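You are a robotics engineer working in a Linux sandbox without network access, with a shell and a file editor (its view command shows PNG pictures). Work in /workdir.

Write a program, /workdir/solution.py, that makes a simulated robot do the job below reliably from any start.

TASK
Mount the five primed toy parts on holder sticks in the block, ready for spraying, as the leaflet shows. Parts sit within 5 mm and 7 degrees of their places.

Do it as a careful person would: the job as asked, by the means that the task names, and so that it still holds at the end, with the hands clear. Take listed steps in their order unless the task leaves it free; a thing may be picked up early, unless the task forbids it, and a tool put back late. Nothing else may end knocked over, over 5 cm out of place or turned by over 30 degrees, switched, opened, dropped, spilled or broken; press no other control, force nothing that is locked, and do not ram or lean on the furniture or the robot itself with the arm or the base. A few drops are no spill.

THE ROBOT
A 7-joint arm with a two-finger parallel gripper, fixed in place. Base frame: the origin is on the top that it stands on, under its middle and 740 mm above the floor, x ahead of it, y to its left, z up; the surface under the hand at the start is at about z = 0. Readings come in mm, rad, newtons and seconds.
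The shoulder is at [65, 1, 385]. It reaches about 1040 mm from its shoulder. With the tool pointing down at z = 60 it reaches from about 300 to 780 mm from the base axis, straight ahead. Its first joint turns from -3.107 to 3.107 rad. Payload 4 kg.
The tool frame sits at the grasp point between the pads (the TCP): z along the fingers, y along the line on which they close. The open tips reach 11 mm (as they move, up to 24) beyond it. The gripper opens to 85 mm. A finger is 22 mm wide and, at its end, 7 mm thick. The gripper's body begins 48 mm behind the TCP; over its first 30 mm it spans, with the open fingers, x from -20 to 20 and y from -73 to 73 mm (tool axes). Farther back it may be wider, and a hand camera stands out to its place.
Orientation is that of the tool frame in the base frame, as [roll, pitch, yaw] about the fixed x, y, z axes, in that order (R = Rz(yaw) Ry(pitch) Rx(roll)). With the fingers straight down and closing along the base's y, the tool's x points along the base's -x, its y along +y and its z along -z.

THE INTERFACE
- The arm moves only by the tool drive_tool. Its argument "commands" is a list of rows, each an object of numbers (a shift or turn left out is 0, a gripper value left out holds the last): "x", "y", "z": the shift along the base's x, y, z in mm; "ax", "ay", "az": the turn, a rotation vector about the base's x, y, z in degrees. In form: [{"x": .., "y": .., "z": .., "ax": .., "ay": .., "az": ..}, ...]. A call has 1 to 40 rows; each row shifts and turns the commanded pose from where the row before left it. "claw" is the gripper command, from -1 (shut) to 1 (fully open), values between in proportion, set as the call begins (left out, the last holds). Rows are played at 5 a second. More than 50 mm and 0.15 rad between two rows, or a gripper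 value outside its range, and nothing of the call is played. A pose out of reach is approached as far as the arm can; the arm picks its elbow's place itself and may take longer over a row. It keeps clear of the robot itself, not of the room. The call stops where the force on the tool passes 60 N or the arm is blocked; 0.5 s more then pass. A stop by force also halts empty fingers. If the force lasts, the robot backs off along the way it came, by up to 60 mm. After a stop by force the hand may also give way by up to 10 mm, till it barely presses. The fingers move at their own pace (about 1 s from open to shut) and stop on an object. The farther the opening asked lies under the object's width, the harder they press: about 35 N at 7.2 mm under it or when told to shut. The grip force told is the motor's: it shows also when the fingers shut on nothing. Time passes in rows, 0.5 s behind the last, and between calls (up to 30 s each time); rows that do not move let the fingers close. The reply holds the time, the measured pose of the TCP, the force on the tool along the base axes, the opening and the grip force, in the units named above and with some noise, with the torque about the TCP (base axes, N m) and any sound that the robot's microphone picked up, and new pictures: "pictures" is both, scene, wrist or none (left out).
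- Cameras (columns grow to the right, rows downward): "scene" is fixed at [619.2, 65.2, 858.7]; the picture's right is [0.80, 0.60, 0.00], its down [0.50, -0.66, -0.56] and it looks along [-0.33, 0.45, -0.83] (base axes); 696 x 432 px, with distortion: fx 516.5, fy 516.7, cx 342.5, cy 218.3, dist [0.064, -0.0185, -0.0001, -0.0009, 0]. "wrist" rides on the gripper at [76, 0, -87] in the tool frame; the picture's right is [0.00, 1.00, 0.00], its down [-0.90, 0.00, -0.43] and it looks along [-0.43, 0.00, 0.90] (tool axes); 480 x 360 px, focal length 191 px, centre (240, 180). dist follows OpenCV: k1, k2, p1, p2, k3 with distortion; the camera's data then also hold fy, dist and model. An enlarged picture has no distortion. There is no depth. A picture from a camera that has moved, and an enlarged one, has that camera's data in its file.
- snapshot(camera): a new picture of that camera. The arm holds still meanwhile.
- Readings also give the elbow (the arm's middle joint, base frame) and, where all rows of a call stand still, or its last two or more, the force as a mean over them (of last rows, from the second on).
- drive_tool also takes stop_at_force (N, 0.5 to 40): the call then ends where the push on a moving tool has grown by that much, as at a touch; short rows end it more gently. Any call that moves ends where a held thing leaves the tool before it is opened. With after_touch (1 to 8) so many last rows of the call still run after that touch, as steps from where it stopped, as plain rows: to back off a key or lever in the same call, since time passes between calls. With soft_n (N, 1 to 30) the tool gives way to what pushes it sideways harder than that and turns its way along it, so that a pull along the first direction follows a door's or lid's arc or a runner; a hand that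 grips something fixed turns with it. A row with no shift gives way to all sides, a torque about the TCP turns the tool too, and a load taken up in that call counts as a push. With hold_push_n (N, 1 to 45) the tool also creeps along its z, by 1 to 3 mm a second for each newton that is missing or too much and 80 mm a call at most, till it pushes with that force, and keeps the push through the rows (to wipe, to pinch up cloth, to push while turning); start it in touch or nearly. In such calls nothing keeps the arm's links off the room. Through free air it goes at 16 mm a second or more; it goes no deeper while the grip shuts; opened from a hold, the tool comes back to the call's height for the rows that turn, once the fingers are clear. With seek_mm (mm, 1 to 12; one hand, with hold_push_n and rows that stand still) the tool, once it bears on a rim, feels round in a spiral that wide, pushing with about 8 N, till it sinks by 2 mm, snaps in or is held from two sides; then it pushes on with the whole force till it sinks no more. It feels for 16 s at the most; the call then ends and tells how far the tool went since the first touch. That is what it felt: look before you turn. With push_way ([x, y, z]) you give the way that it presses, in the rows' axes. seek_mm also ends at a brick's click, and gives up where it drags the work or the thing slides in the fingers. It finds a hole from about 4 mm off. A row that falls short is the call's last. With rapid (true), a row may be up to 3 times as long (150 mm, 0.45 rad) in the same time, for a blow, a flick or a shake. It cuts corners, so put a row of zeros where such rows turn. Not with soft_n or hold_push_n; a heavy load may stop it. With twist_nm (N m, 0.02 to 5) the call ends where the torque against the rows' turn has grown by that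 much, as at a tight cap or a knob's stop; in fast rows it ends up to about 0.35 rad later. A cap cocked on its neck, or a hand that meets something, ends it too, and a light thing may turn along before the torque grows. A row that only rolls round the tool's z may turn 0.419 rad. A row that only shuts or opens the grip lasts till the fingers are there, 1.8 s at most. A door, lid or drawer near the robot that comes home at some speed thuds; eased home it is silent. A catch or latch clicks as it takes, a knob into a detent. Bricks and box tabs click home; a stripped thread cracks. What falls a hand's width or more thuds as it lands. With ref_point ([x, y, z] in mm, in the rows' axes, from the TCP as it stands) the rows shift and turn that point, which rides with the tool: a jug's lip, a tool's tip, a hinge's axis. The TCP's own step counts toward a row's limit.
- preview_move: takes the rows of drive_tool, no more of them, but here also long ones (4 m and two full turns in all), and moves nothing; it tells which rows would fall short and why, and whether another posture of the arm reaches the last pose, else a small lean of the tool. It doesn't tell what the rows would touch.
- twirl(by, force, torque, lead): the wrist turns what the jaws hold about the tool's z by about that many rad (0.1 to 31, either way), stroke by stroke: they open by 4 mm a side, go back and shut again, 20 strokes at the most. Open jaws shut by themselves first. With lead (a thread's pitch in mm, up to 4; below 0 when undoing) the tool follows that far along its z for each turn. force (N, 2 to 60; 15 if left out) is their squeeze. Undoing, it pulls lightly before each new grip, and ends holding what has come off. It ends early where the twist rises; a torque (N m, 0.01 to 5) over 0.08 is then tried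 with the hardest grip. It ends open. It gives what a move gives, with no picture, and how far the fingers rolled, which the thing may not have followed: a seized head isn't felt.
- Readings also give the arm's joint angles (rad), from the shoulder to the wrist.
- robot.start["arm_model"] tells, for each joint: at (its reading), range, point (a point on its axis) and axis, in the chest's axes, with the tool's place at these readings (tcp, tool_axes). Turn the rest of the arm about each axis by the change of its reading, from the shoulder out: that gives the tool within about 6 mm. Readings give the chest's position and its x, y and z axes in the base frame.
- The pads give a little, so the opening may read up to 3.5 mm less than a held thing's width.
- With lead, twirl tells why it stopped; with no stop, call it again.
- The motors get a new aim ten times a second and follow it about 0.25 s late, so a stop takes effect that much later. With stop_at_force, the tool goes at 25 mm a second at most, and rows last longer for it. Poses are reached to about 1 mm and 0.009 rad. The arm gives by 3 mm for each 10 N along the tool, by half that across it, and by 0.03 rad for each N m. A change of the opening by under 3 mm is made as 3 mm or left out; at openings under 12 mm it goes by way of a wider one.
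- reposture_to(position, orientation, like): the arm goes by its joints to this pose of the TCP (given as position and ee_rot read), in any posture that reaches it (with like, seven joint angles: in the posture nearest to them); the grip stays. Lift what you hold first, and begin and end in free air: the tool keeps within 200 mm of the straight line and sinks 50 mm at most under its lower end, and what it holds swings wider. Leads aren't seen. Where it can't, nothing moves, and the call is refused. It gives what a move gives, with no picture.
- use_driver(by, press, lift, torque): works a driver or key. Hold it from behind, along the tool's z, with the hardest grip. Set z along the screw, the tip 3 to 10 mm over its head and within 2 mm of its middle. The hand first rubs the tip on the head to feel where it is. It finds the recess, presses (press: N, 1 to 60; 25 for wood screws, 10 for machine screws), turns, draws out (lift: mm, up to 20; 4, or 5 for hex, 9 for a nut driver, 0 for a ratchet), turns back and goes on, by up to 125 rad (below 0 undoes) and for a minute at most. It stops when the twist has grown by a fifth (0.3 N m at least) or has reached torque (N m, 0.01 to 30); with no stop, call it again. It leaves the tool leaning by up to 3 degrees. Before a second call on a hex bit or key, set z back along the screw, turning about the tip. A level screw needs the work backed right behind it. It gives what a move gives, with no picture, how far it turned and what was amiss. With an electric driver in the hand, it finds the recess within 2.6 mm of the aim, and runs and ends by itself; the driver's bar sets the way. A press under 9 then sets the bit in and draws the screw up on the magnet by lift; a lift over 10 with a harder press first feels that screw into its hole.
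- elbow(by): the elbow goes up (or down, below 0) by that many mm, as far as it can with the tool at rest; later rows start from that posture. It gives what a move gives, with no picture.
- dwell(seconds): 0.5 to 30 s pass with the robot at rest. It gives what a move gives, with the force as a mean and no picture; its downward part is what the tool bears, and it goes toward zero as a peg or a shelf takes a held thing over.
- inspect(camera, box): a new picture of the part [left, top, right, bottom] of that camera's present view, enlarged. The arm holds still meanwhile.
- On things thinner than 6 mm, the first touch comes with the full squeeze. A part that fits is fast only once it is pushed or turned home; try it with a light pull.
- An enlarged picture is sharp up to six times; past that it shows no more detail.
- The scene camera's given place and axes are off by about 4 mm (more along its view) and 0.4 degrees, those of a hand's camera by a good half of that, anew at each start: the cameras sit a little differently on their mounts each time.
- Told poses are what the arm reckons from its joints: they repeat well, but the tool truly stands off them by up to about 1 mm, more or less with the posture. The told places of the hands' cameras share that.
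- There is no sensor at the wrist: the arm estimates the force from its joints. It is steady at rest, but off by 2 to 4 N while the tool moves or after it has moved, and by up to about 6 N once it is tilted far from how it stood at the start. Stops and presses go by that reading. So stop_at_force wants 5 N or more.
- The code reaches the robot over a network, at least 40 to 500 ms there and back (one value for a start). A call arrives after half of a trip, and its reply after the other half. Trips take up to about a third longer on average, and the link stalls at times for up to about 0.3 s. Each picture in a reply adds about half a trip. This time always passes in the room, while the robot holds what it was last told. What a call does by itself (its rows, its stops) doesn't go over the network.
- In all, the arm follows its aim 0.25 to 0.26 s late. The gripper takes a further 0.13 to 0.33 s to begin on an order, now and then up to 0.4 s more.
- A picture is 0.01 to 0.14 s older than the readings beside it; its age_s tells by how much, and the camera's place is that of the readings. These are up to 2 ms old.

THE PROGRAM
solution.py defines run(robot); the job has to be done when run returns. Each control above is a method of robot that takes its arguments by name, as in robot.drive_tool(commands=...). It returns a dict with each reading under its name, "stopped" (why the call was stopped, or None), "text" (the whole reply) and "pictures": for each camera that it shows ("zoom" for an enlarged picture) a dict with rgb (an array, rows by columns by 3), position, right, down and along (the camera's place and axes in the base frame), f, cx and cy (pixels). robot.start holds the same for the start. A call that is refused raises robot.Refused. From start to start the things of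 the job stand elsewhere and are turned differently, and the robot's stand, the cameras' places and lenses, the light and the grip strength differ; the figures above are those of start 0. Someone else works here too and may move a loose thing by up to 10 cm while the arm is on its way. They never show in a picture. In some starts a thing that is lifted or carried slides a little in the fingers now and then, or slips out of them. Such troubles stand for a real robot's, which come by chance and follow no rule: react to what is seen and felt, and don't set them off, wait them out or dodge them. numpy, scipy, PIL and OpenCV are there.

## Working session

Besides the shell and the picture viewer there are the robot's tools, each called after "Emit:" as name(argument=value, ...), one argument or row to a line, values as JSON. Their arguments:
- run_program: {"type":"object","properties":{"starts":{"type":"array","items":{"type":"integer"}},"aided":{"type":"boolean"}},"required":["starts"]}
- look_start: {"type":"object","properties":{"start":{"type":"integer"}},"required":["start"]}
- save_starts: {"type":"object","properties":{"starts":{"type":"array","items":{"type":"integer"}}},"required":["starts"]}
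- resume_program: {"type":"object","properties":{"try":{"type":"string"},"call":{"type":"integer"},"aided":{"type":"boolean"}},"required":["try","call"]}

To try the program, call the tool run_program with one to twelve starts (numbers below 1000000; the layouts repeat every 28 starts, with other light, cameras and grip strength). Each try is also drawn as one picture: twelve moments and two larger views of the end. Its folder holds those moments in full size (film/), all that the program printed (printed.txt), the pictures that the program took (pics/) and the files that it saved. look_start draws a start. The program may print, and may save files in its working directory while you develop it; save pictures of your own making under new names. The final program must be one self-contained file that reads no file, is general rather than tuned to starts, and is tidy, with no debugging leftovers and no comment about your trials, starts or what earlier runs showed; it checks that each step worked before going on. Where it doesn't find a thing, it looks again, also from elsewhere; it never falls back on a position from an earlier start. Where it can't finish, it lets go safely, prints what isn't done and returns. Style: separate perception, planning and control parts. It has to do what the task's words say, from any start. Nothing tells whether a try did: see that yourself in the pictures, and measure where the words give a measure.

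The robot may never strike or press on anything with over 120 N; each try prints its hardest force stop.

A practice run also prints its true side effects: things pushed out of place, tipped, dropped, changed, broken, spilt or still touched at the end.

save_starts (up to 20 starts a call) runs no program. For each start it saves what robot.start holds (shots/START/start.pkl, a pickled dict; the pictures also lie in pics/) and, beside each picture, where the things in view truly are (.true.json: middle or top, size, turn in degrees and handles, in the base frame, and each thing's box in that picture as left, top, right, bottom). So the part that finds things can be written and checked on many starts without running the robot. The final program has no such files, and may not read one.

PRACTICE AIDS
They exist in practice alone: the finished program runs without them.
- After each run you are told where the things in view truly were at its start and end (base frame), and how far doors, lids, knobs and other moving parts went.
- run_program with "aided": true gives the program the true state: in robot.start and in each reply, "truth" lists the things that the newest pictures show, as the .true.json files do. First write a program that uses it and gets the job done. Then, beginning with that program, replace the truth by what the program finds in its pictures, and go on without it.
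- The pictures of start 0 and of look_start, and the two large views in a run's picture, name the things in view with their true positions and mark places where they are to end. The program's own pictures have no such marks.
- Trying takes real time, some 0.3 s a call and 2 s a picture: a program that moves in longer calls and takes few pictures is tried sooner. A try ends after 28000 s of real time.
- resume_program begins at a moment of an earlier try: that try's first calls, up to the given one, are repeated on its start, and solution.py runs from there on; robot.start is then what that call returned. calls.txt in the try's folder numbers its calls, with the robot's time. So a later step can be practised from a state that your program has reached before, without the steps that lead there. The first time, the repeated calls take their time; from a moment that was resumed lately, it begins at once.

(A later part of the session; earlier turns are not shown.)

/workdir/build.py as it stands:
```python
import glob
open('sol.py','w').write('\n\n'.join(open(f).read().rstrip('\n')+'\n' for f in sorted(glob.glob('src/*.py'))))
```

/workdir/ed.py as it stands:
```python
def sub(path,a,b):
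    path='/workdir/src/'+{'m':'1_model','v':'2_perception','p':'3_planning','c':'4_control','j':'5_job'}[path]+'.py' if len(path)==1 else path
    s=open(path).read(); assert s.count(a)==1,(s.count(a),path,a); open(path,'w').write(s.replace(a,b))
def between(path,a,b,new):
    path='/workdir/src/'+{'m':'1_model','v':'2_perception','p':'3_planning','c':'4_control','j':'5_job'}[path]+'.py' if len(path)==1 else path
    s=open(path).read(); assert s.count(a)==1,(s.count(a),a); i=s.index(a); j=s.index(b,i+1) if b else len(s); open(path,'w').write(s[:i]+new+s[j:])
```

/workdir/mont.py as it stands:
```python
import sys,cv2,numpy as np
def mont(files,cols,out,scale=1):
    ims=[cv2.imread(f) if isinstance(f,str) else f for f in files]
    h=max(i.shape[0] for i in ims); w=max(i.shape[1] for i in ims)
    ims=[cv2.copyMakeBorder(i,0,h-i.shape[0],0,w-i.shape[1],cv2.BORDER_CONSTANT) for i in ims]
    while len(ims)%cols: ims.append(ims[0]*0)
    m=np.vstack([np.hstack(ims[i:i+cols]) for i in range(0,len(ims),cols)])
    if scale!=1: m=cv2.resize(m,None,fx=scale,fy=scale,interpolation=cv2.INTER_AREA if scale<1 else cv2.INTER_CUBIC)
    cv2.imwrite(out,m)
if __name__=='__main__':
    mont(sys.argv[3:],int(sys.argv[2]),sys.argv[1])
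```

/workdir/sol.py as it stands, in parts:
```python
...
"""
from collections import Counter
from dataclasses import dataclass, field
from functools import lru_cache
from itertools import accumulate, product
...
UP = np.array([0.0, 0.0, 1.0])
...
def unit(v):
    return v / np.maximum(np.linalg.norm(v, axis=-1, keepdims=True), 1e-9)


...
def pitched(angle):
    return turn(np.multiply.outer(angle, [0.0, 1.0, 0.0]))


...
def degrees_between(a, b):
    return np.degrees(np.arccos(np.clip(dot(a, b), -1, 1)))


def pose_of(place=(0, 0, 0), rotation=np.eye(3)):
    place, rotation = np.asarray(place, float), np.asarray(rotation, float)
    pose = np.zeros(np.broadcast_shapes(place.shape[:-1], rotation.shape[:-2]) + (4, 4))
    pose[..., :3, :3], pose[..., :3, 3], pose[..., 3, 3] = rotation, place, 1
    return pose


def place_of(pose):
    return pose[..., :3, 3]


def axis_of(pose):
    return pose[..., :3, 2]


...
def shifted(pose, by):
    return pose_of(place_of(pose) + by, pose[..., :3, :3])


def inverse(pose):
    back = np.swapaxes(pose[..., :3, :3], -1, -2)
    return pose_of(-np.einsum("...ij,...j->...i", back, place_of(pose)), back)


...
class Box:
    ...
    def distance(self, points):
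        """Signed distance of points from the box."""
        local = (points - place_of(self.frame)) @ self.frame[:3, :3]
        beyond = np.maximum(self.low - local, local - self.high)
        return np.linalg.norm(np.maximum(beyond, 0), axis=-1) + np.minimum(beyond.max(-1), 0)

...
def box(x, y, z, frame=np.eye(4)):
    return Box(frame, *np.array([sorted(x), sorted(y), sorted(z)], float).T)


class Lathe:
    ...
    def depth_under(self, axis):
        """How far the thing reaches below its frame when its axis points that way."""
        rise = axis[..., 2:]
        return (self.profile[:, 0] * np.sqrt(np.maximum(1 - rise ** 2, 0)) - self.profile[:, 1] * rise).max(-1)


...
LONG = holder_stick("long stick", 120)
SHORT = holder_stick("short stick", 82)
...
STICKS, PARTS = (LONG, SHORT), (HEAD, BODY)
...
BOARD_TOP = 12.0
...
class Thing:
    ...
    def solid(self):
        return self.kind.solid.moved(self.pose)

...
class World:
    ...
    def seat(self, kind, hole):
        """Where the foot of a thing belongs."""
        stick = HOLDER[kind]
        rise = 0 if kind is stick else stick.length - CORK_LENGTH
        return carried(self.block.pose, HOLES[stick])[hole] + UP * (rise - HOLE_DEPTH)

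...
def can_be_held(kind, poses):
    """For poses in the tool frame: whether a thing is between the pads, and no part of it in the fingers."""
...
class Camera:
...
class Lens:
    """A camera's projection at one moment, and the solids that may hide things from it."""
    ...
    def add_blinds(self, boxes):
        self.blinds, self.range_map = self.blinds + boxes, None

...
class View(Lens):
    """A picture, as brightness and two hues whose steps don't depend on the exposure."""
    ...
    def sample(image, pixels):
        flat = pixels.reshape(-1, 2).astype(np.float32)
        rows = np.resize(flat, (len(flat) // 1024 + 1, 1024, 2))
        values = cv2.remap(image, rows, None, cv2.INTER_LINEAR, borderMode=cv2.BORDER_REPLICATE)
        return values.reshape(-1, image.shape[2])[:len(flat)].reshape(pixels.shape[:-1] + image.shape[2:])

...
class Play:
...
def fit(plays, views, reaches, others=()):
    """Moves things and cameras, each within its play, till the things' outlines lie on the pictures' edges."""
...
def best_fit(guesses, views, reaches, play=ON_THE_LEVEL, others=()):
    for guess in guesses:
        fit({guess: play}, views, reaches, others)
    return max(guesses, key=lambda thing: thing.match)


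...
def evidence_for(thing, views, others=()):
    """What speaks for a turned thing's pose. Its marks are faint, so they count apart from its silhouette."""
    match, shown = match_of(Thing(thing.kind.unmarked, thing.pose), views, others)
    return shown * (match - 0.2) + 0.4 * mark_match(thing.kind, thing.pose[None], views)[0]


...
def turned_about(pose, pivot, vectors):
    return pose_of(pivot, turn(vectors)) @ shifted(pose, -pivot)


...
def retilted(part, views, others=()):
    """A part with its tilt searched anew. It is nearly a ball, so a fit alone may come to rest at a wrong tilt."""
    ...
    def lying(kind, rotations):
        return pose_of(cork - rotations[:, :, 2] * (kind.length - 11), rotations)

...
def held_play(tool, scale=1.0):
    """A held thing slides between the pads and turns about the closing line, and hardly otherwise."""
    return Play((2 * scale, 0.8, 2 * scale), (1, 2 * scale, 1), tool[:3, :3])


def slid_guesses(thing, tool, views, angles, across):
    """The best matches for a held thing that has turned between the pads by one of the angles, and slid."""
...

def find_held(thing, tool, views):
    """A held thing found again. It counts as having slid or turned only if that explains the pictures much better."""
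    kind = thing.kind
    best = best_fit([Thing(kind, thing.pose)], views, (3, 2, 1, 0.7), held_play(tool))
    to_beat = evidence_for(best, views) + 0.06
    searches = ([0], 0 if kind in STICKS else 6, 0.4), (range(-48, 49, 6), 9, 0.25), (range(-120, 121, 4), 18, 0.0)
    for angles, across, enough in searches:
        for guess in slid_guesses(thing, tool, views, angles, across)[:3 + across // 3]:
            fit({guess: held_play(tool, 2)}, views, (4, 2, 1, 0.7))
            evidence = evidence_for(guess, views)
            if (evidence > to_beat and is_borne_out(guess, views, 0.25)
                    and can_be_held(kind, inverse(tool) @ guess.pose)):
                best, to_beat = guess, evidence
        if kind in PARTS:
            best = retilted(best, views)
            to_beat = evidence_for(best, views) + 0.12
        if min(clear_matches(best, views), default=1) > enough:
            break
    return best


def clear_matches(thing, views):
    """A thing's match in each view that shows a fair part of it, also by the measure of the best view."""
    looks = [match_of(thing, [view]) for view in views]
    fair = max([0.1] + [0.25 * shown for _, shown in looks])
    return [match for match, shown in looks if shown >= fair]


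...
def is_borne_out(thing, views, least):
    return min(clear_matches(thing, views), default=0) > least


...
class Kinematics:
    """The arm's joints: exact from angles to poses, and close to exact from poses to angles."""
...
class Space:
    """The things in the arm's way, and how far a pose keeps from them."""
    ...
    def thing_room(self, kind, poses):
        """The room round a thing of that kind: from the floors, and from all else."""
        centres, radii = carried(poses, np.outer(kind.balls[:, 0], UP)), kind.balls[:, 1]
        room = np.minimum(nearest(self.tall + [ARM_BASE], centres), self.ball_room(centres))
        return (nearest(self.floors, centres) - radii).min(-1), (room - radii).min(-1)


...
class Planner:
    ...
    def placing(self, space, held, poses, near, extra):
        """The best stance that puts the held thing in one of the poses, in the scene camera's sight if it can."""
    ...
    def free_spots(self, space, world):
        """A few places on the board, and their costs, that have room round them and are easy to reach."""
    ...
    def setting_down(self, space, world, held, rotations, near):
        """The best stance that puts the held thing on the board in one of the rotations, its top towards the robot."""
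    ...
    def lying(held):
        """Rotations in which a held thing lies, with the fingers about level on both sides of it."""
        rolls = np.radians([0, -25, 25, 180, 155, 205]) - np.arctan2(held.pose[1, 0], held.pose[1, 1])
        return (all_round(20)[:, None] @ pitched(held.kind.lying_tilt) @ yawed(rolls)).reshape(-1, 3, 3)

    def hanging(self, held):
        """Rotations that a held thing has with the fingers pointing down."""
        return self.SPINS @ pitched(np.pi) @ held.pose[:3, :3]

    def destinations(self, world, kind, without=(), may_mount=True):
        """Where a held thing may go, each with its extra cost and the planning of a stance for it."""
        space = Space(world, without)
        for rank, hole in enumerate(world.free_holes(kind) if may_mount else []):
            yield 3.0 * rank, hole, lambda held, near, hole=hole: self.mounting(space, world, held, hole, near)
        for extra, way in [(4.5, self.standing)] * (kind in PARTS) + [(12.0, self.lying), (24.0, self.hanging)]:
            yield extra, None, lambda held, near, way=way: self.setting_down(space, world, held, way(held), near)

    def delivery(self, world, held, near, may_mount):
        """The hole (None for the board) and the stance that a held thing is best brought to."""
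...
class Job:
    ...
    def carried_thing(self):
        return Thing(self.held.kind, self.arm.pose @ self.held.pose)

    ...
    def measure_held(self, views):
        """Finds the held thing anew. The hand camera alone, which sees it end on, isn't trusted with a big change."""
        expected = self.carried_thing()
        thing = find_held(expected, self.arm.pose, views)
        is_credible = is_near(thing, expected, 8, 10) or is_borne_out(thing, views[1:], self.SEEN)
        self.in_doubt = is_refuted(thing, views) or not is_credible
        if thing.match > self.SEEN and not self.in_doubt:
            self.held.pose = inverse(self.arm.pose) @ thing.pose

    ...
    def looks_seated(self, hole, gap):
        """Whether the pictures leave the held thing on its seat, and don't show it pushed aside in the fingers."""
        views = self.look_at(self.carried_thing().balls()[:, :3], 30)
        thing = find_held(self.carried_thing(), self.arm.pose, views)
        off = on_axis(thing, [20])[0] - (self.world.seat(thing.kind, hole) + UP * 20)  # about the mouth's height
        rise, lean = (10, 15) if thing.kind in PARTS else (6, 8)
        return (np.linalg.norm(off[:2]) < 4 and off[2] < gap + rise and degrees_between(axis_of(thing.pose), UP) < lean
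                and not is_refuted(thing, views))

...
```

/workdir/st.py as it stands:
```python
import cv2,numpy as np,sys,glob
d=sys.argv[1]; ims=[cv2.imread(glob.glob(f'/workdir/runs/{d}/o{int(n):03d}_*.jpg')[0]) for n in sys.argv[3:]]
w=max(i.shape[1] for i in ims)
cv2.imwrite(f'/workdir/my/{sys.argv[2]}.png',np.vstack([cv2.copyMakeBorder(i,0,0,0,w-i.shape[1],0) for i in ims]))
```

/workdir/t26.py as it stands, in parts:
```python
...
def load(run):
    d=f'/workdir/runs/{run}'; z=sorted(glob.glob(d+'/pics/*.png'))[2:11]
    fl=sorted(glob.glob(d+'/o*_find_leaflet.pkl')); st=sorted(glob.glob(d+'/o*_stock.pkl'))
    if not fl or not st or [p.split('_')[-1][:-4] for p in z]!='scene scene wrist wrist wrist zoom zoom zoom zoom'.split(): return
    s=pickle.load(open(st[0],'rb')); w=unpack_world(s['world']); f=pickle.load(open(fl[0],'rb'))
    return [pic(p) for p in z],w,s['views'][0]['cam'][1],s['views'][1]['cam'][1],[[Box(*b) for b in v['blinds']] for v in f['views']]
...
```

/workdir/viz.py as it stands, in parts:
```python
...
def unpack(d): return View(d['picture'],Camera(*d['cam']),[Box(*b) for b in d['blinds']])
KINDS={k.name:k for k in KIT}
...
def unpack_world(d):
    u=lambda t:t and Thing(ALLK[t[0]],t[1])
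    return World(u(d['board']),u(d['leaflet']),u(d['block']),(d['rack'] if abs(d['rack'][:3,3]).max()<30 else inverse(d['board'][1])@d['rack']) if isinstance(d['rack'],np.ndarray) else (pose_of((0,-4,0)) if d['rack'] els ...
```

```bash
cd /workdir; grep -n -B6 -A22 "o052_find_held" runs/035_start102/log.txt | cut -c1-210; grep -n -B3 -A12 "o054_find_held" runs/036_start120/log.txt | cut -c1-210; python3 st.py 035_start102 a102 50 52 53;  python3 st.py 036_start120 a120 54 55
```

```text
113-  343 fetch short@[492.5 125.3  25. ]t90.0m0.46s4.0 open 26.0 due True held [28.  0. 38.] [-0.82  0.   -0.57]
114-  344    #198 drive_tool t309 [445.5, 398.6, 131.3] open 25.6 F [-3.2, 1.0, -2.4]  
115-  349   travel cost 1.1 tilt 35 [-0.11  0.9   0.03  1.89  2.1  -0.75 -0.51]
116-  350     follow short@[492.1 125.4  24.6]t89.8m0.64s2.0 moved [-0.5  0.1 -0.4] 0.3deg per view [[0.64, 1.0], [0.65, 0.98]] o051_follow
117-  350     racked short@[492.1 125.4  24.6]t89.8m0.64s2.0 -> short@[492.2 125.4  24.8]t90.0m0.61s2.0
118-  354    #211 drive_tool t327 [493.1, 117.4, 39.9] open 7.6 F [-1.7, 0.6, -0.9]  
119:  357     find_held short@[470.8  78.3  89.6]t90.8m0.68s1.0 moved [ -0.5 -46.9  -2.1] 1.1deg per view [[0.2, 0.08], [0.69, 0.89]] o052_find_held
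120-  358 set_down 
121-  361   travel cost 4.9 tilt 30 [ 0.88  0.96  0.42  1.76  2.44 -1.08  0.01]
122-  363     find_held short@[333.9 275.1  72.8]t92.3m0.77s1.0 moved [-4.4 -0.  -0.2] 7.1deg per view [[0.17, 0.06], [0.78, 0.9]] o053_find_held
123-  368    #223 drive_tool t341 [298.0, 274.5, 38.5] open 7.6 F [0.2, 0.4, 1.7] stopped in row 9: the force on the tool changed by as much as was aske 
124-  370    #224 drive_tool t343 [297.9, 274.5, 38.4] open 36.4 F [0.0, 0.6, 0.6]  
125-  370 survey
126-  371    #226 drive_tool t345 [297.9, 274.1, 98.8] open 36.4 F [0.3, -1.0, -0.6]  
127-  374   travel cost 0.8 tilt 12 [ 0.89  0.28  0.01  1.7   0.2   1.02 -0.97]
128-  377   board [ 0. -0.  0.] 0.77 o054_stock.pkl
129-  378     follow long @[538.2 433.1 102. ]t0.2m0.62s1.6 moved [-0.1  0.  -0.4] 0.2deg per view [[0.6, 0.82], [0.64, 0.8]] o055_follow
130-  378   book long stick 0 True [-0.1  0.  -0.4] 0.2
131-  378     follow long @[524.6 364.7 102. ]t0.4m0.58s1.6 moved [ 0.   0.2 -0.4] 0.4deg per view [[0.56, 0.82], [0.6, 0.8]] o056_follow
132-  378   book long stick 1 True [ 0.   0.2 -0.4] 0.4
133-  378     follow long @[510.8 296.1 102. ]t0.3m0.59s1.6 moved [-0.   0.2 -0.4] 0.3deg per view [[0.5, 0.81], [0.68, 0.82]] o057_follow
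134-  378   book long stick 2 True [-0.   0.2 -0.4] 0.3
135-  378     follow short@[487.7 407.2  64.3]t0.3m0.48s1.4 moved [-0.6 -0.3 -0.1] 0.3deg per view [[0.38, 0.76], [0.54, 0.75]] o058_follow
136-  378   book short stick 0 True [-0.6 -0.3 -0.1] 0.3
137-  379     follow head@[445.6 570.7  28.7]t0.4m0.64s3.7 moved [-0.1  0.  -0.1] 0.4deg per view [[0.0, 0.0], [0.0, 0.0], [0.6, 1.0], [0.68, 0.85], [0.6, 1.0], [0.71, 0.85]] o059_follow
138-  379     follow body@[392.8 419.8  29.9]t0.4m0.62s4.5 moved [ 0.1 -0.   0.2] 0.4deg per view [[0.0, 0.0], [0.56, 0.48], [0.62, 1.0], [0.61, 1.0], [0.62, 1.0], [0.66, 1.0]] o060_follow
139-  380     follow body@[348.7 561.5  30.5]t0.3m0.64s3.5 moved [ 0.1 -0.2  0.5] 0.3deg per view [[0.0, 0.0], [0.0, 0.0], [0.62, 1.0], [0.67, 0.5], [0.66, 1.0], [0.62, 1.0]] o061_follow
140-  380     follow head@[518.6 532.7  28.5]t0.5m0.60s3.8 moved [-0.1 -0.1  0.1] 0.5deg per view [[0.0, 0.0], [0.0, 0.0], [0.58, 1.0], [0.6, 0.9], [0.61, 1.0], [0.63, 0.9]] o062_follow
141-  380     follow head@[309.5 373.7  28.6]t0.4m0.45s3.7 moved [-0.3  0.3 -0.3] 0.4deg per view [[0.06, 0.02], [0.41, 0.58], [0.4, 0.69], [0.5, 1.0], [0.39, 0.68], [0.54, 0.72]] o063_follow
120-  418   travel cost 2.2 tilt 45 [-0.45  0.85  0.01  2.12 -1.65  0.78 -0.23]
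121-  421     find_held short@[545.9  14.1 127.4]t0.7m0.48s0.4 moved [ 1.1 -0.1 -0.6] 0.7deg per view [[0.51, 0.2], [0.36, 0.16]] o052_find_held
122-  421     joint short@[546.3  14.4 125.8]t0.8m0.53s0.4 d[ 0.4  0.3 -1.6]0.1 | block@[567.5  48.8  51.5]t0.1m0.60s1.0 d[ 0.6  0.4 -0.2]0.0 | scene d[ 0.4  0.9 -0. ]0.0 o053_joint
123:  425     find_held short@[559.9  33.3  60.7]t121.6m0.56s0.5 moved [ 15.5  18.8 -35.2] 121.4deg per view [[0.56, 0.54], [0.0, 0.0]] o054_find_held
124-  425   DOUBT
125-  425     joint short@[544.3  13.9  96.2]t0.3m0.55s0.4 d[-0.1 -0.6  0.2]0.0 | block@[567.6  48.7  51.7]t0.1m0.58s0.9 d[ 0.1 -0.1  0.1]0.0 | scene d[ 0.5  0.7 -0.1]0.0 o055_joint
126-  428 examine_held
127-  435   travel cost 0.6 tilt 30 [-0.08  0.48  0.04  1.77  0.64  0.93 -0.29]
128-  436     find_held short@[ 490.3 -206.4  279.5]t52.4m0.58s0.9 moved [-1.8 -0.1  1.2] 0.9deg per view [[0.46, 0.18], [0.6, 0.74]] o056_find_held
129-  436 mount 1 
130-  446   travel cost 1.8 tilt 45 [-0.42  0.84 -0.01  2.24 -1.97  0.75 -0.07]
131-  449     find_held short@[545.3  13.3 127.5]t1.2m0.56s0.6 moved [-0.1 -0.6  0.1] 1.2deg per view [[0.41, 0.17], [0.59, 0.43]] o057_find_held
132-  449     joint short@[545.3  13.1 127.2]t1.1m0.56s0.6 d[-0.  -0.1 -0.3]0.1 | block@[567.3  48.7  51.9]t0.1m0.58s1.1 d[-0.3  0.   0.2]0.1 | scene d[ 0.1  0.5 -0. ]0.0 o058_joint
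133-  452     find_held short@[544.8  15.   96. ]t0.4m0.43s0.6 moved [ 0.2  0.1 -0.5] 0.5deg per view [[0.49, 0.19], [0.39, 0.4]] o059_find_held
134-  452     joint short@[544.7  14.8  95.8]t0.7m0.43s0.7 d[-0.  -0.  -0.2]0.3 | block@[567.2  48.6  51.9]t0.1m0.54s1.1 d[-0.1 -0.1  0.1]0.0 | scene d[ 0.   0.4 -0.1]0.0 o060_joint
135-  458   push True foot-seat [ 0.4 -0.1  0. ] F [-1.3, -1.2, 3.3]
```

View /workdir/my/a102.png

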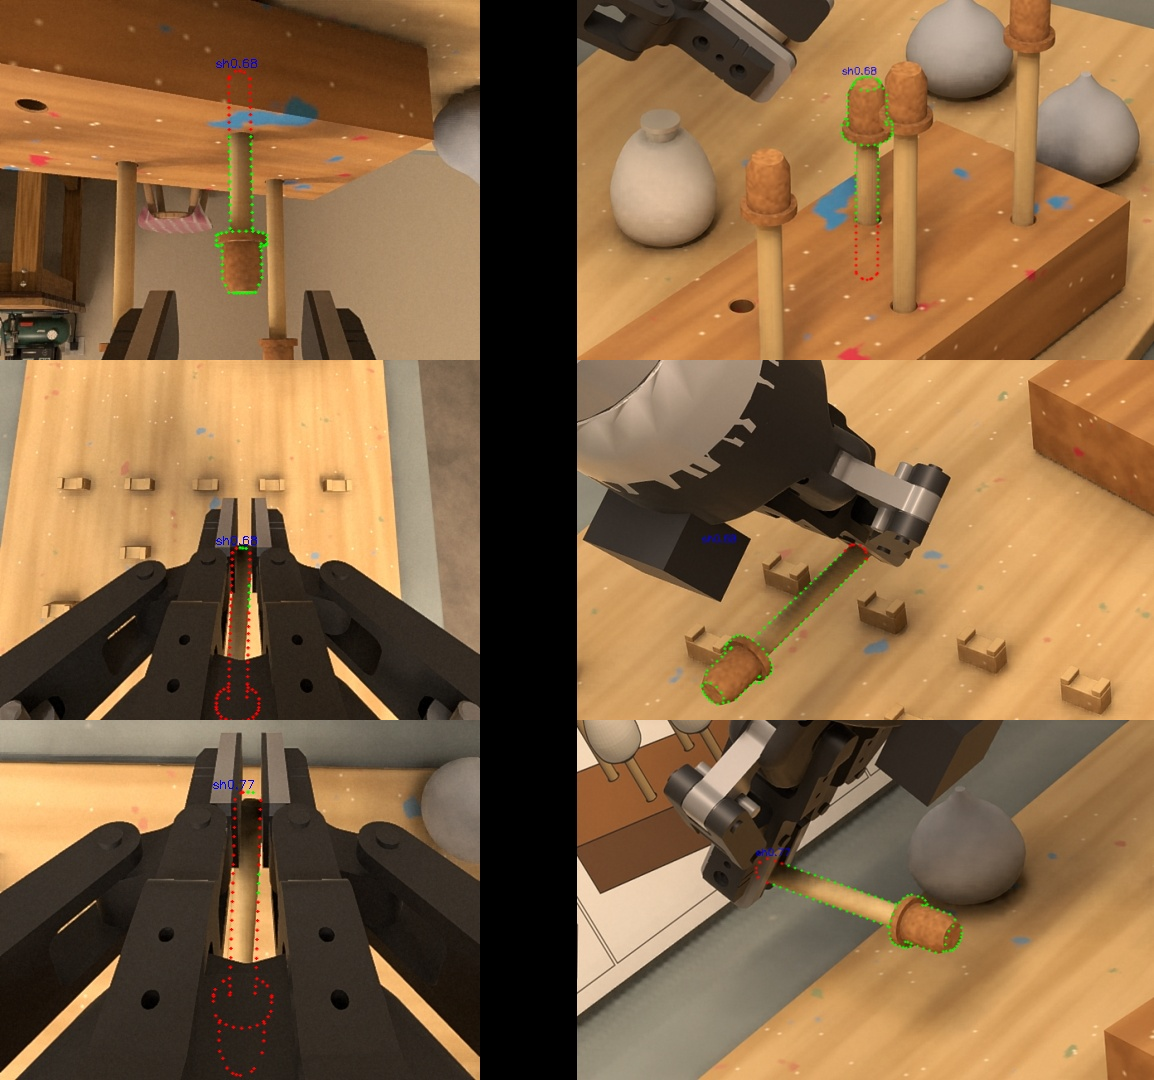

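View /workdir/my/a120.png

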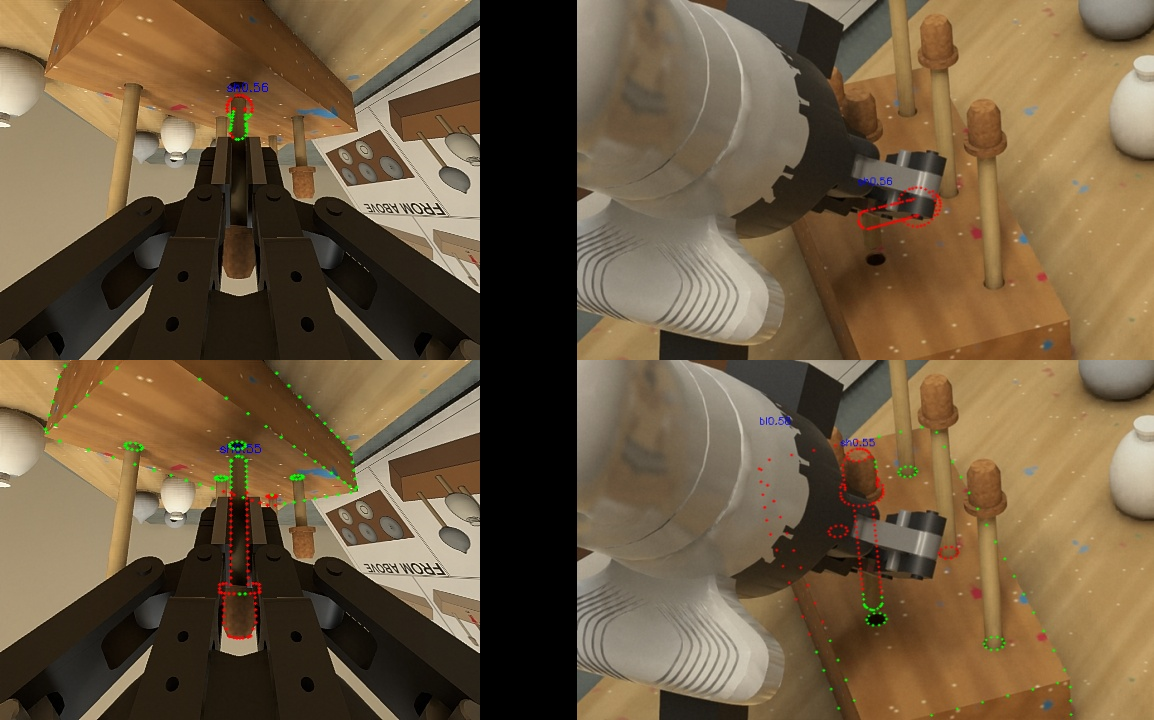

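```bash
cd /workdir; cp -r src src_bak9; cp sol.py sol_old.py; cat > e1.py <<'EOF'
from ed import *
sub('m','from collections import Counter\n','from collections import Counter\nfrom copy import copy\n')
between('v','def find_held(thing, tool, views):','def clear_matches','''def without(view, sticks):
    """A view less the patches where the sticks show: a small copy of each is put right before the camera."""
    veiled = copy(view)
    veiled.add_blinds([box((-0.1, 0.1), (-0.1, 0.1), (0, stick.kind.length / 100),
                           shifted(stick.pose, 0.99 * (view.eye - place_of(stick.pose)))) for stick in sticks])
    return veiled


def find_held(thing, tool, views, others):
    """A held thing found again. It counts as having slid or turned only if that explains the pictures much better,
    and none of them much worse. Other sticks in the background don't count for a held one."""
    kind = thing.kind
    best = best_fit([Thing(kind, thing.pose)], views, (3, 2, 1, 0.7), held_play(tool))
    searches = ([0], 0 if kind in STICKS else 6, 0.4), (range(-48, 49, 6), 9, 0.25), (range(-120, 121, 4), 18, 0.0)
    if kind in STICKS:
        views = [without(view, [other for other in others if other.kind in STICKS]) for view in views]
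    to_beat, in_each = evidence_for(best, views) + 0.06, [evidence_for(best, [view]) - 0.06 for view in views]
    for angles, across, enough in searches:
        for guess in slid_guesses(thing, tool, views, angles, across)[:3 + across // 3]:
            fit({guess: held_play(tool, 2)}, views, (4, 2, 1, 0.7))
            evidence = evidence_for(guess, views)
            if (evidence > to_beat and is_borne_out(guess, views, 0.25)
                    and can_be_held(kind, inverse(tool) @ guess.pose)
                    and (kind in PARTS or np.greater([evidence_for(guess, [view]) for view in views], in_each).all())):
                best, to_beat = guess, evidence
        if kind in PARTS:
            best = retilted(best, views)
            to_beat = evidence_for(best, views) + 0.12
        if min(clear_matches(best, views), default=1) > enough:
            break
    return best


''')
sub('j','find_held(expected, self.arm.pose, views)','find_held(expected, self.arm.pose, views, self.world.things)')
sub('j','find_held(self.carried_thing(), self.arm.pose, views)','find_held(self.carried_thing(), self.arm.pose, views, self.world.things)')
EOF
cat ed.py; python3 e1.py; python3 build.py; grep -n -A3 "def without" sol.py | head; grep -n "def clear_matches" -B4 sol.py
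```

```text
def sub(path,a,b):
    path='/workdir/src/'+{'m':'1_model','v':'2_perception','p':'3_planning','c':'4_control','j':'5_job'}[path]+'.py' if len(path)==1 else path
    s=open(path).read(); assert s.count(a)==1,(s.count(a),path,a); open(path,'w').write(s.replace(a,b))
def between(path,a,b,new):
    path='/workdir/src/'+{'m':'1_model','v':'2_perception','p':'3_planning','c':'4_control','j':'5_job'}[path]+'.py' if len(path)==1 else path
    s=open(path).read(); assert s.count(a)==1,(s.count(a),a); i=s.index(a); j=s.index(b,i+1) if b else len(s); open(path,'w').write(s[:i]+new+s[j:])
1022:def without(view, sticks):
1023-    """A view less the patches where the sticks show: a small copy of each is put right before the camera."""
1024-    veiled = copy(view)
1025-    veiled.add_blinds([box((-0.1, 0.1), (-0.1, 0.1), (0, stick.kind.length / 100),
1051-            break
1052-    return best
1053-
1054-
1055:def clear_matches(thing, views):
```

```bash
cd /workdir; cat > t30.py <<'EOF'
import re,glob,pickle,random,sys,time
from viz import *
import sol, sol_old
cases=[]
for lg in sorted(glob.glob('runs/0[23]*/log.txt')):
    d=lg[:-8]; stock=None; booked=set()
    for l in open(lg):
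        m=re.search(r'(o\d+_stock.pkl)',l)
        if m: stock=m.group(1)
        m=re.search(r'book (long|short) stick (\d) True',l)
        if m: booked.add((m.group(1),int(m.group(2))))
        m=re.search(r'find_held (long|short) ?@.*moved \[(.*?)\] ([\d.]+)deg per view (.*\]\]) (o\d+_find_held)',l)
        if m and stock:
            mv=np.linalg.norm([float(x) for x in m.group(2).split()])
            cases.append((d,m.group(5),stock,set(booked),mv>2.5 or float(m.group(3))>3))
random.seed(1); big=[c for c in cases if c[4]]; rest=random.sample([c for c in cases if not c[4]],int(sys.argv[1]))
print(len(big),len(rest)); t0=time.time()
for d,n,stock,booked,b in big+rest:
    try: p=pickle.load(open(f'{d}/{n}.pkl','rb')); w=unpack_world(pickle.load(open(f'{d}/{stock}','rb'))['world'])
    except Exception as e: continue
    others=[Thing(k,pose_of(w.seat(k,h))) for kn,h in booked for k in [LONG if kn=='long' else SHORT]]
    kind=KINDS[p['kind']]; exp=Thing(kind,p['pose'])
    others=[o for o in others if np.linalg.norm((o.middle-exp.middle)[:2])>10]
    vs=[unpack(v) for v in p['views']]
    new=find_held(Thing(kind,p['pose']),p['tool'],vs,others)
    ok={k.name:k for k in sol_old.KIT}[kind.name]
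    vo=[sol_old.View(v['picture'],sol_old.Camera(*v['cam']),[sol_old.Box(*x) for x in v['blinds']]) for v in p['views']]
    old=sol_old.find_held(sol_old.Thing(ok,p['pose']),p['tool'],vo)
    f=lambda t:f'{np.linalg.norm(t.middle-exp.middle):5.1f}mm {degrees_between(axis_of(t.pose),axis_of(exp.pose)):5.1f}deg m{t.match:.2f}'
    diff=np.linalg.norm(new.middle-old.middle)>1 or degrees_between(axis_of(new.pose),axis_of(old.pose))>1.5
    if diff or np.linalg.norm(old.middle-exp.middle)>7: print(d[5:],n[:4],'old',f(old),'new',f(new),'DIFF' if diff else '',flush=True)
print(time.time()-t0)
EOF
OMP_NUM_THREADS=1 timeout 560 python3 t30.py 200
```

```text
53 200
030_start10 o104 old   9.1mm   1.4deg m0.67 new   7.4mm  43.1deg m0.59 DIFF
030_start10 o106 old   7.5mm  20.9deg m0.55 new   7.5mm  20.9deg m0.55 
030_start10 o155 old  16.0mm  31.7deg m0.66 new  14.5mm  43.2deg m0.60 DIFF
030_start10 o157 old  16.7mm  14.8deg m0.52 new  16.7mm  14.8deg m0.52 
031_start11 o053 old   3.2mm   3.5deg m0.57 new   2.4mm   2.9deg m0.54 DIFF
032_start19 o060 old   7.7mm   4.5deg m0.74 new   7.7mm   4.5deg m0.74 
032_start22 o051 old   4.2mm   0.6deg m0.72 new   3.0mm   0.2deg m0.65 DIFF
033_start24 o044 old   0.6mm   0.4deg m0.40 new  32.9mm  81.0deg m0.51 DIFF
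033_start24 o046 old   7.5mm  14.5deg m0.73 new   7.6mm  14.6deg m0.64 
033_start56 o024 old  20.1mm  15.0deg m0.61 new  20.2mm  15.0deg m0.62 
035_start102 o052 old  47.0mm   1.1deg m0.68 new  47.0mm   1.1deg m0.68 
036_start110 o051 old   3.3mm   1.9deg m0.65 new   1.8mm   0.7deg m0.40 DIFF
036_start118 o046 old  37.1mm   0.3deg m0.47 new   0.5mm   0.6deg m0.73 DIFF
036_start120 o054 old  42.8mm 121.4deg m0.56 new   8.5mm   3.0deg m0.46 DIFF
028_start5 o087 old   1.9mm   0.6deg m0.62 new   1.4mm   1.0deg m0.53 DIFF
036_start106 o062 old   0.4mm   0.3deg m0.59 new  40.3mm  94.4deg m0.52 DIFF
033_start57 o053 old   1.0mm   0.7deg m0.63 new   2.9mm   0.6deg m0.69 DIFF
032_start19 o072 old   0.3mm   0.1deg m0.80 new  11.5mm   1.5deg m0.53 DIFF
246.70102071762085
```

```bash
cd /workdir; cat > e1.py <<'EOF'
from ed import *
between('v','def find_held(thing, tool, views, others):','def clear_matches','''def is_mix_up(guess, stick, views, others):
    """Whether a new guess at a held stick owes its lead to other sticks, or has one of the pictures against it."""
    views = [without(view, [other for other in others if other.kind in STICKS]) for view in views]
    gains = [evidence_for(guess, [view]) - evidence_for(stick, [view]) for view in views]
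    return sum(gains) < 0.02 or min(gains) < -0.07


def find_held(thing, tool, views, others):
    """A held thing found again. It counts as having slid or turned only if that explains the pictures much better."""
    kind = thing.kind
    best = unmoved = best_fit([Thing(kind, thing.pose)], views, (3, 2, 1, 0.7), held_play(tool))
    to_beat = evidence_for(best, views) + 0.06
    searches = ([0], 0 if kind in STICKS else 6, 0.4), (range(-48, 49, 6), 9, 0.25), (range(-120, 121, 4), 18, 0.0)
    for angles, across, enough in searches:
        for guess in slid_guesses(thing, tool, views, angles, across)[:3 + across // 3]:
            fit({guess: held_play(tool, 2)}, views, (4, 2, 1, 0.7))
            evidence = evidence_for(guess, views)
            if (evidence > to_beat and is_borne_out(guess, views, 0.25)
                    and can_be_held(kind, inverse(tool) @ guess.pose)
                    and (kind in PARTS or not is_mix_up(guess, unmoved, views, others))):
                best, to_beat = guess, evidence
        if kind in PARTS:
            best = retilted(best, views)
            to_beat = evidence_for(best, views) + 0.12
        if min(clear_matches(best, views), default=1) > enough:
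            break
    return best


''')
EOF
python3 e1.py; python3 build.py; OMP_NUM_THREADS=1 timeout 560 python3 t30.py 200
```

```text
53 200
030_start10 o104 old   9.1mm   1.4deg m0.67 new   9.1mm   1.3deg m0.67 
030_start10 o106 old   7.5mm  20.9deg m0.55 new   7.5mm  20.9deg m0.55 
030_start10 o155 old  16.0mm  31.7deg m0.66 new  16.0mm  31.7deg m0.66 
030_start10 o157 old  16.7mm  14.8deg m0.52 new  16.7mm  14.8deg m0.52 
032_start19 o060 old   7.7mm   4.5deg m0.74 new   7.7mm   4.5deg m0.74 
033_start24 o046 old   7.5mm  14.5deg m0.73 new   7.5mm  14.5deg m0.73 
033_start56 o024 old  20.1mm  15.0deg m0.61 new  20.1mm  15.0deg m0.61 
035_start102 o052 old  47.0mm   1.1deg m0.68 new  47.0mm   1.1deg m0.68 
036_start118 o046 old  37.1mm   0.3deg m0.47 new   0.5mm   0.6deg m0.73 DIFF
036_start120 o054 old  42.8mm 121.4deg m0.56 new  42.8mm 121.4deg m0.56 
028_start5 o087 old   1.9mm   0.6deg m0.62 new   1.4mm   1.0deg m0.53 DIFF
222.49186992645264
```

```bash
cd /workdir; cat > e1.py <<'EOF'
from ed import *
between('p','    def setting_down(self','    def standing','''    def setting_down(self, space, world, held, rotations, near, gaps=(0.5, 3.5, 6.5)):
        """The best stance that puts the held thing on the board in one of the rotations, its top towards the robot."""
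        kind, axes, poses, costs = held.kind, rotations[:, :, 2], [], []
        for spot, cost in self.free_spots(space, world):
            feet = (spot - axes * kind.length / 2) * [1, 1, 0] + np.outer(BOARD_TOP + kind.depth_under(axes), UP)
            poses += [pose_of(feet + UP * gap, rotations) for gap in gaps]
            blocked = np.where(space.thing_room(kind, pose_of(feet + UP * 6, rotations))[1] > 8, 0, np.inf)
            blocked[world.block.solid.distance(feet) < 15] = np.inf
            costs += [cost + blocked + gap ** 2 / 14 + 1.5 * (1 + axes[:, :2] @ unit(spot[:2])) for gap in gaps]
        return self.placing(space, held, np.concatenate(poses), near, np.concatenate(costs)) if poses else None

''')
between('p','    def delivery(self','    def choose_grasp','''    def delivery(self, world, held, near, may_mount):
        """The hole (None for the board) and the stance that a held thing is best brought to. Where the fingers keep it
        from reaching the board, it is let go as low as they allow."""
        best = (np.inf, None, None)
        for extra, hole, plan in self.destinations(world, held.kind, may_mount=may_mount):
            stance = plan(held, near) if extra < best[0] else None
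            if stance and extra + stance.cost < best[0]:
                best = (extra + stance.cost, hole, stance)
        rotations = np.concatenate([self.lying(held), self.hanging(held)])
        return best[1], best[2] or self.setting_down(Space(world), world, held, rotations, near, (10, 15, 25, 40))

''')
EOF
python3 e1.py; python3 build.py; cat > t31.py <<'EOF'
import pickle,time
from viz import *
import sol
st=pickle.load(open('shots/6/start.pkl','rb'))
kin=Kinematics(st); d=pickle.load(open('runs/036_start118/o059_stock.pkl','rb')); w=unpack_world(d['world'])
p=pickle.load(open('runs/036_start118/o046_find_held.pkl','rb'))
pl=Planner(kin,Lens(st['pictures']['scene'],Camera('scene')))
base=inverse(p['tool'])@p['pose']
near=np.array([-0.13,0.15,-0.03,1.87,-0.2,0.99,1.02])
rng=np.random.default_rng(0)
for slide,ang in [(0,0),(20,0),(37,0),(45,0),(-10,0),(37,30),(37,-30),(20,60),(20,-60),(30,90),(30,120),(30,-90),(30,-120),(40,-150)]:
    pose=turned_about(shifted(base,axis_of(base)*slide),np.array([0,0,12.]),np.array([0,np.radians(ang),0]))
    held=Thing(SHORT,pose); t=time.time(); out=[]
    for mm in (True,False):
        h,s=pl.delivery(w,held,near,mm)
        out.append((h,s and round(s.cost,1),s and round((s.pose@pose)[2,3],1),s and round(degrees_between(axis_of(s.pose@pose),UP))))
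    print(slide,ang,can_be_held(SHORT,pose),out,round(time.time()-t,1))
for kind in PARTS:
  for ang in range(0,360,45):
    for dz in (0,14):
      pose=pose_of((0,0,dz),pitched(np.radians(ang)))@pose_of((0,0,-kind.waist))
      h,s=pl.delivery(w,Thing(kind,pose),near,False); print(kind.name,ang,dz,s and (round(s.cost,1),round(degrees_between(axis_of(s.pose@pose),UP))),end='; ')
  print()
EOF
OMP_NUM_THREADS=1 python3 t31.py
```

```text
0 0 True [(0, np.float64(4.1), np.float64(35.6), 0), (None, np.float64(3.7), np.float64(22.5), 85)] 0.4
20 0 True [(None, np.float64(3.8), np.float64(22.5), 85), (None, np.float64(3.8), np.float64(22.5), 85)] 0.6
37 0 True [(None, np.float64(8.1), np.float64(26.0), 85), (None, np.float64(8.1), np.float64(26.0), 85)] 2.4
45 0 True [(None, np.float64(8.1), np.float64(26.0), 85), (None, np.float64(8.1), np.float64(26.0), 85)] 2.3
-10 0 True [(0, np.float64(2.8), np.float64(26.6), 0), (None, np.float64(3.7), np.float64(22.5), 85)] 0.3
37 30 True [(None, np.float64(4.4), np.float64(22.5), 85), (None, np.float64(4.4), np.float64(22.5), 85)] 0.5
37 -30 True [(None, np.float64(9.1), np.float64(26.0), 85), (None, np.float64(9.1), np.float64(26.0), 85)] 2.4
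20 60 True [(None, np.float64(0.8), np.float64(63.4), 125), (None, np.float64(0.8), np.float64(63.4), 125)] 1.3
20 -60 True [(None, np.float64(1.8), np.float64(12.7), 5), (None, np.float64(1.8), np.float64(12.7), 5)] 2.2
30 90 True [(None, np.float64(1.3), np.float64(88.8), 155), (None, np.float64(1.3), np.float64(88.8), 155)] 1.4
30 120 True [(None, np.float64(1.9), np.float64(94.6), 175), (None, np.float64(1.9), np.float64(94.6), 175)] 1.8
30 -90 True [(None, np.float64(9.0), np.float64(23.0), 25), (None, np.float64(9.0), np.float64(23.0), 25)] 2.8
30 -120 True [(None, np.float64(17.5), np.float64(29.1), 55), (None, np.float64(17.5), np.float64(29.1), 55)] 2.8
40 -150 True [(None, np.float64(46.4), np.float64(40.8), 85), (None, np.float64(46.4), np.float64(40.8), 85)] 3.4
head 0 0 (np.float64(10.2), 112); head 0 14 (np.float64(7.2), 112); head 45 0 (np.float64(4.7), 112); head 45 14 (np.float64(1.7), 112); head 90 0 (np.float64(4.0), 112); head 90 14 (np.float64(1.0), 112); head 135 0 (np.float64(2.2), 45); head 135 14 (np.float64(2.6), 0); head 180 0 (np.float64(9.0), 0); head 180 14 (np.float64(1.9), 0); head 225 0 (np.float64(7.1), 112); head 225 14 (np.float64(2.3), 0); head 270 0 (np.float64(3.8), 112); head 270 14 (np.float64(0.8), 112); head 315 0 (np.float64(4.3), 112); head 315 14 (np.float64(1.3), 112); 
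body 0 0 (np.float64(2.5), 180); body 0 14 (np.float64(2.5), 180); body 45 0 (np.float64(4.8), 105); body 45 14 (np.float64(1.8), 105); body 90 0 (np.float64(4.0), 105); body 90 14 (np.float64(1.0), 105); body 135 0 (np.float64(2.2), 45); body 135 14 (np.float64(2.6), 0); body 180 0 (np.float64(9.0), 0); body 180 14 (np.float64(1.9), 0); body 225 0 (np.float64(5.8), 105); body 225 14 (np.float64(2.3), 0); body 270 0 (np.float64(4.0), 105); body 270 14 (np.float64(0.9), 105); body 315 0 (np.float64(4.3), 105); body 315 14 (np.float64(1.3), 105); 
```

```bash
cd /workdir; for r in 036_start106 036_start111 036_start110 036_start124 036_start120; do echo == $r; grep -nE "PRINT|NUDGE|set_down|push False|stopped|blocked|DOUBT|UNSET|gone\? True" runs/$r/log.txt | cut -c1-220; done
```

```text
== 036_start106
88:  292    #143 drive_tool t214 [298.4, 315.2, 130.0] open 7.6 F [0.2, -0.3, -1.6] stopped in row 7: the force on the tool changed by as much as was aske 
89:  292   push False foot-seat [ 0.8  0.4 23.2] F [0.2, -0.3, -1.6]
92:  301    #151 drive_tool t221 [296.4, 316.4, 131.5] open 7.6 F [-0.2, -0.8, -0.4] stopped in row 6: the force on the tool changed by as much as was aske 
93:  301   push False foot-seat [-1.8  0.9 24.5] F [-0.2, -0.8, -0.4]
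96:  310    #159 drive_tool t229 [299.7, 315.0, 130.8] open 7.6 F [-1.5, -0.3, 0.4] stopped in row 7: the force on the tool changed by as much as was aske 
97:  310   push False foot-seat [ 2.  -0.5 24.1] F [-1.5, -0.3, 0.4]
98:  312 PRINT Trouble: the long stick doesn't go onto its seat
274:  641 PRINT All five parts are mounted.
== 036_start111
48:  252    #65 drive_tool t162 [627.7, -59.8, 126.1] open 7.5 F [-0.2, 2.6, -0.8] stopped in row 7: the force on the tool changed by as much as was aske 
49:  252   push False foot-seat [ 1.1 -1.3 24.4] F [-0.2, 2.6, -0.8]
188:  583     gone? True head@[706.3 264.6  27.5]t0.0m0.68s4.7 [[0.0, 1.0], [0.0, 0.64]] o084_gone
189:  583 PRINT Trouble: a head isn't where it was
233:  655 set_down 
288:  753 PRINT All five parts are mounted.
== 036_start110
206:  674 set_down 
232:  719    #421 drive_tool t705 [312.9, 489.8, 107.7] open 32.4 F [-0.7, 0.5, 1.4] stopped in row 6: the held thing left the tool; the commanded pose is  
233:  719 PRINT Trouble: a move fell short (stopped in row 6: the held thing left the tool; the commanded pose is now the measured one)
235:  723 PRINT Trouble: the head has left the fingers
286:  817 PRINT All five parts are mounted.
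== 036_start124
204:  676 set_down 
259:  777 PRINT All five parts are mounted.
== 036_start120
86:  315   push False foot-seat [ 2.   1.8 25.4] F [-0.7, -0.3, 16.0]
124:  425   DOUBT
219:  654 set_down 
275:  769 PRINT All five parts are mounted.
```

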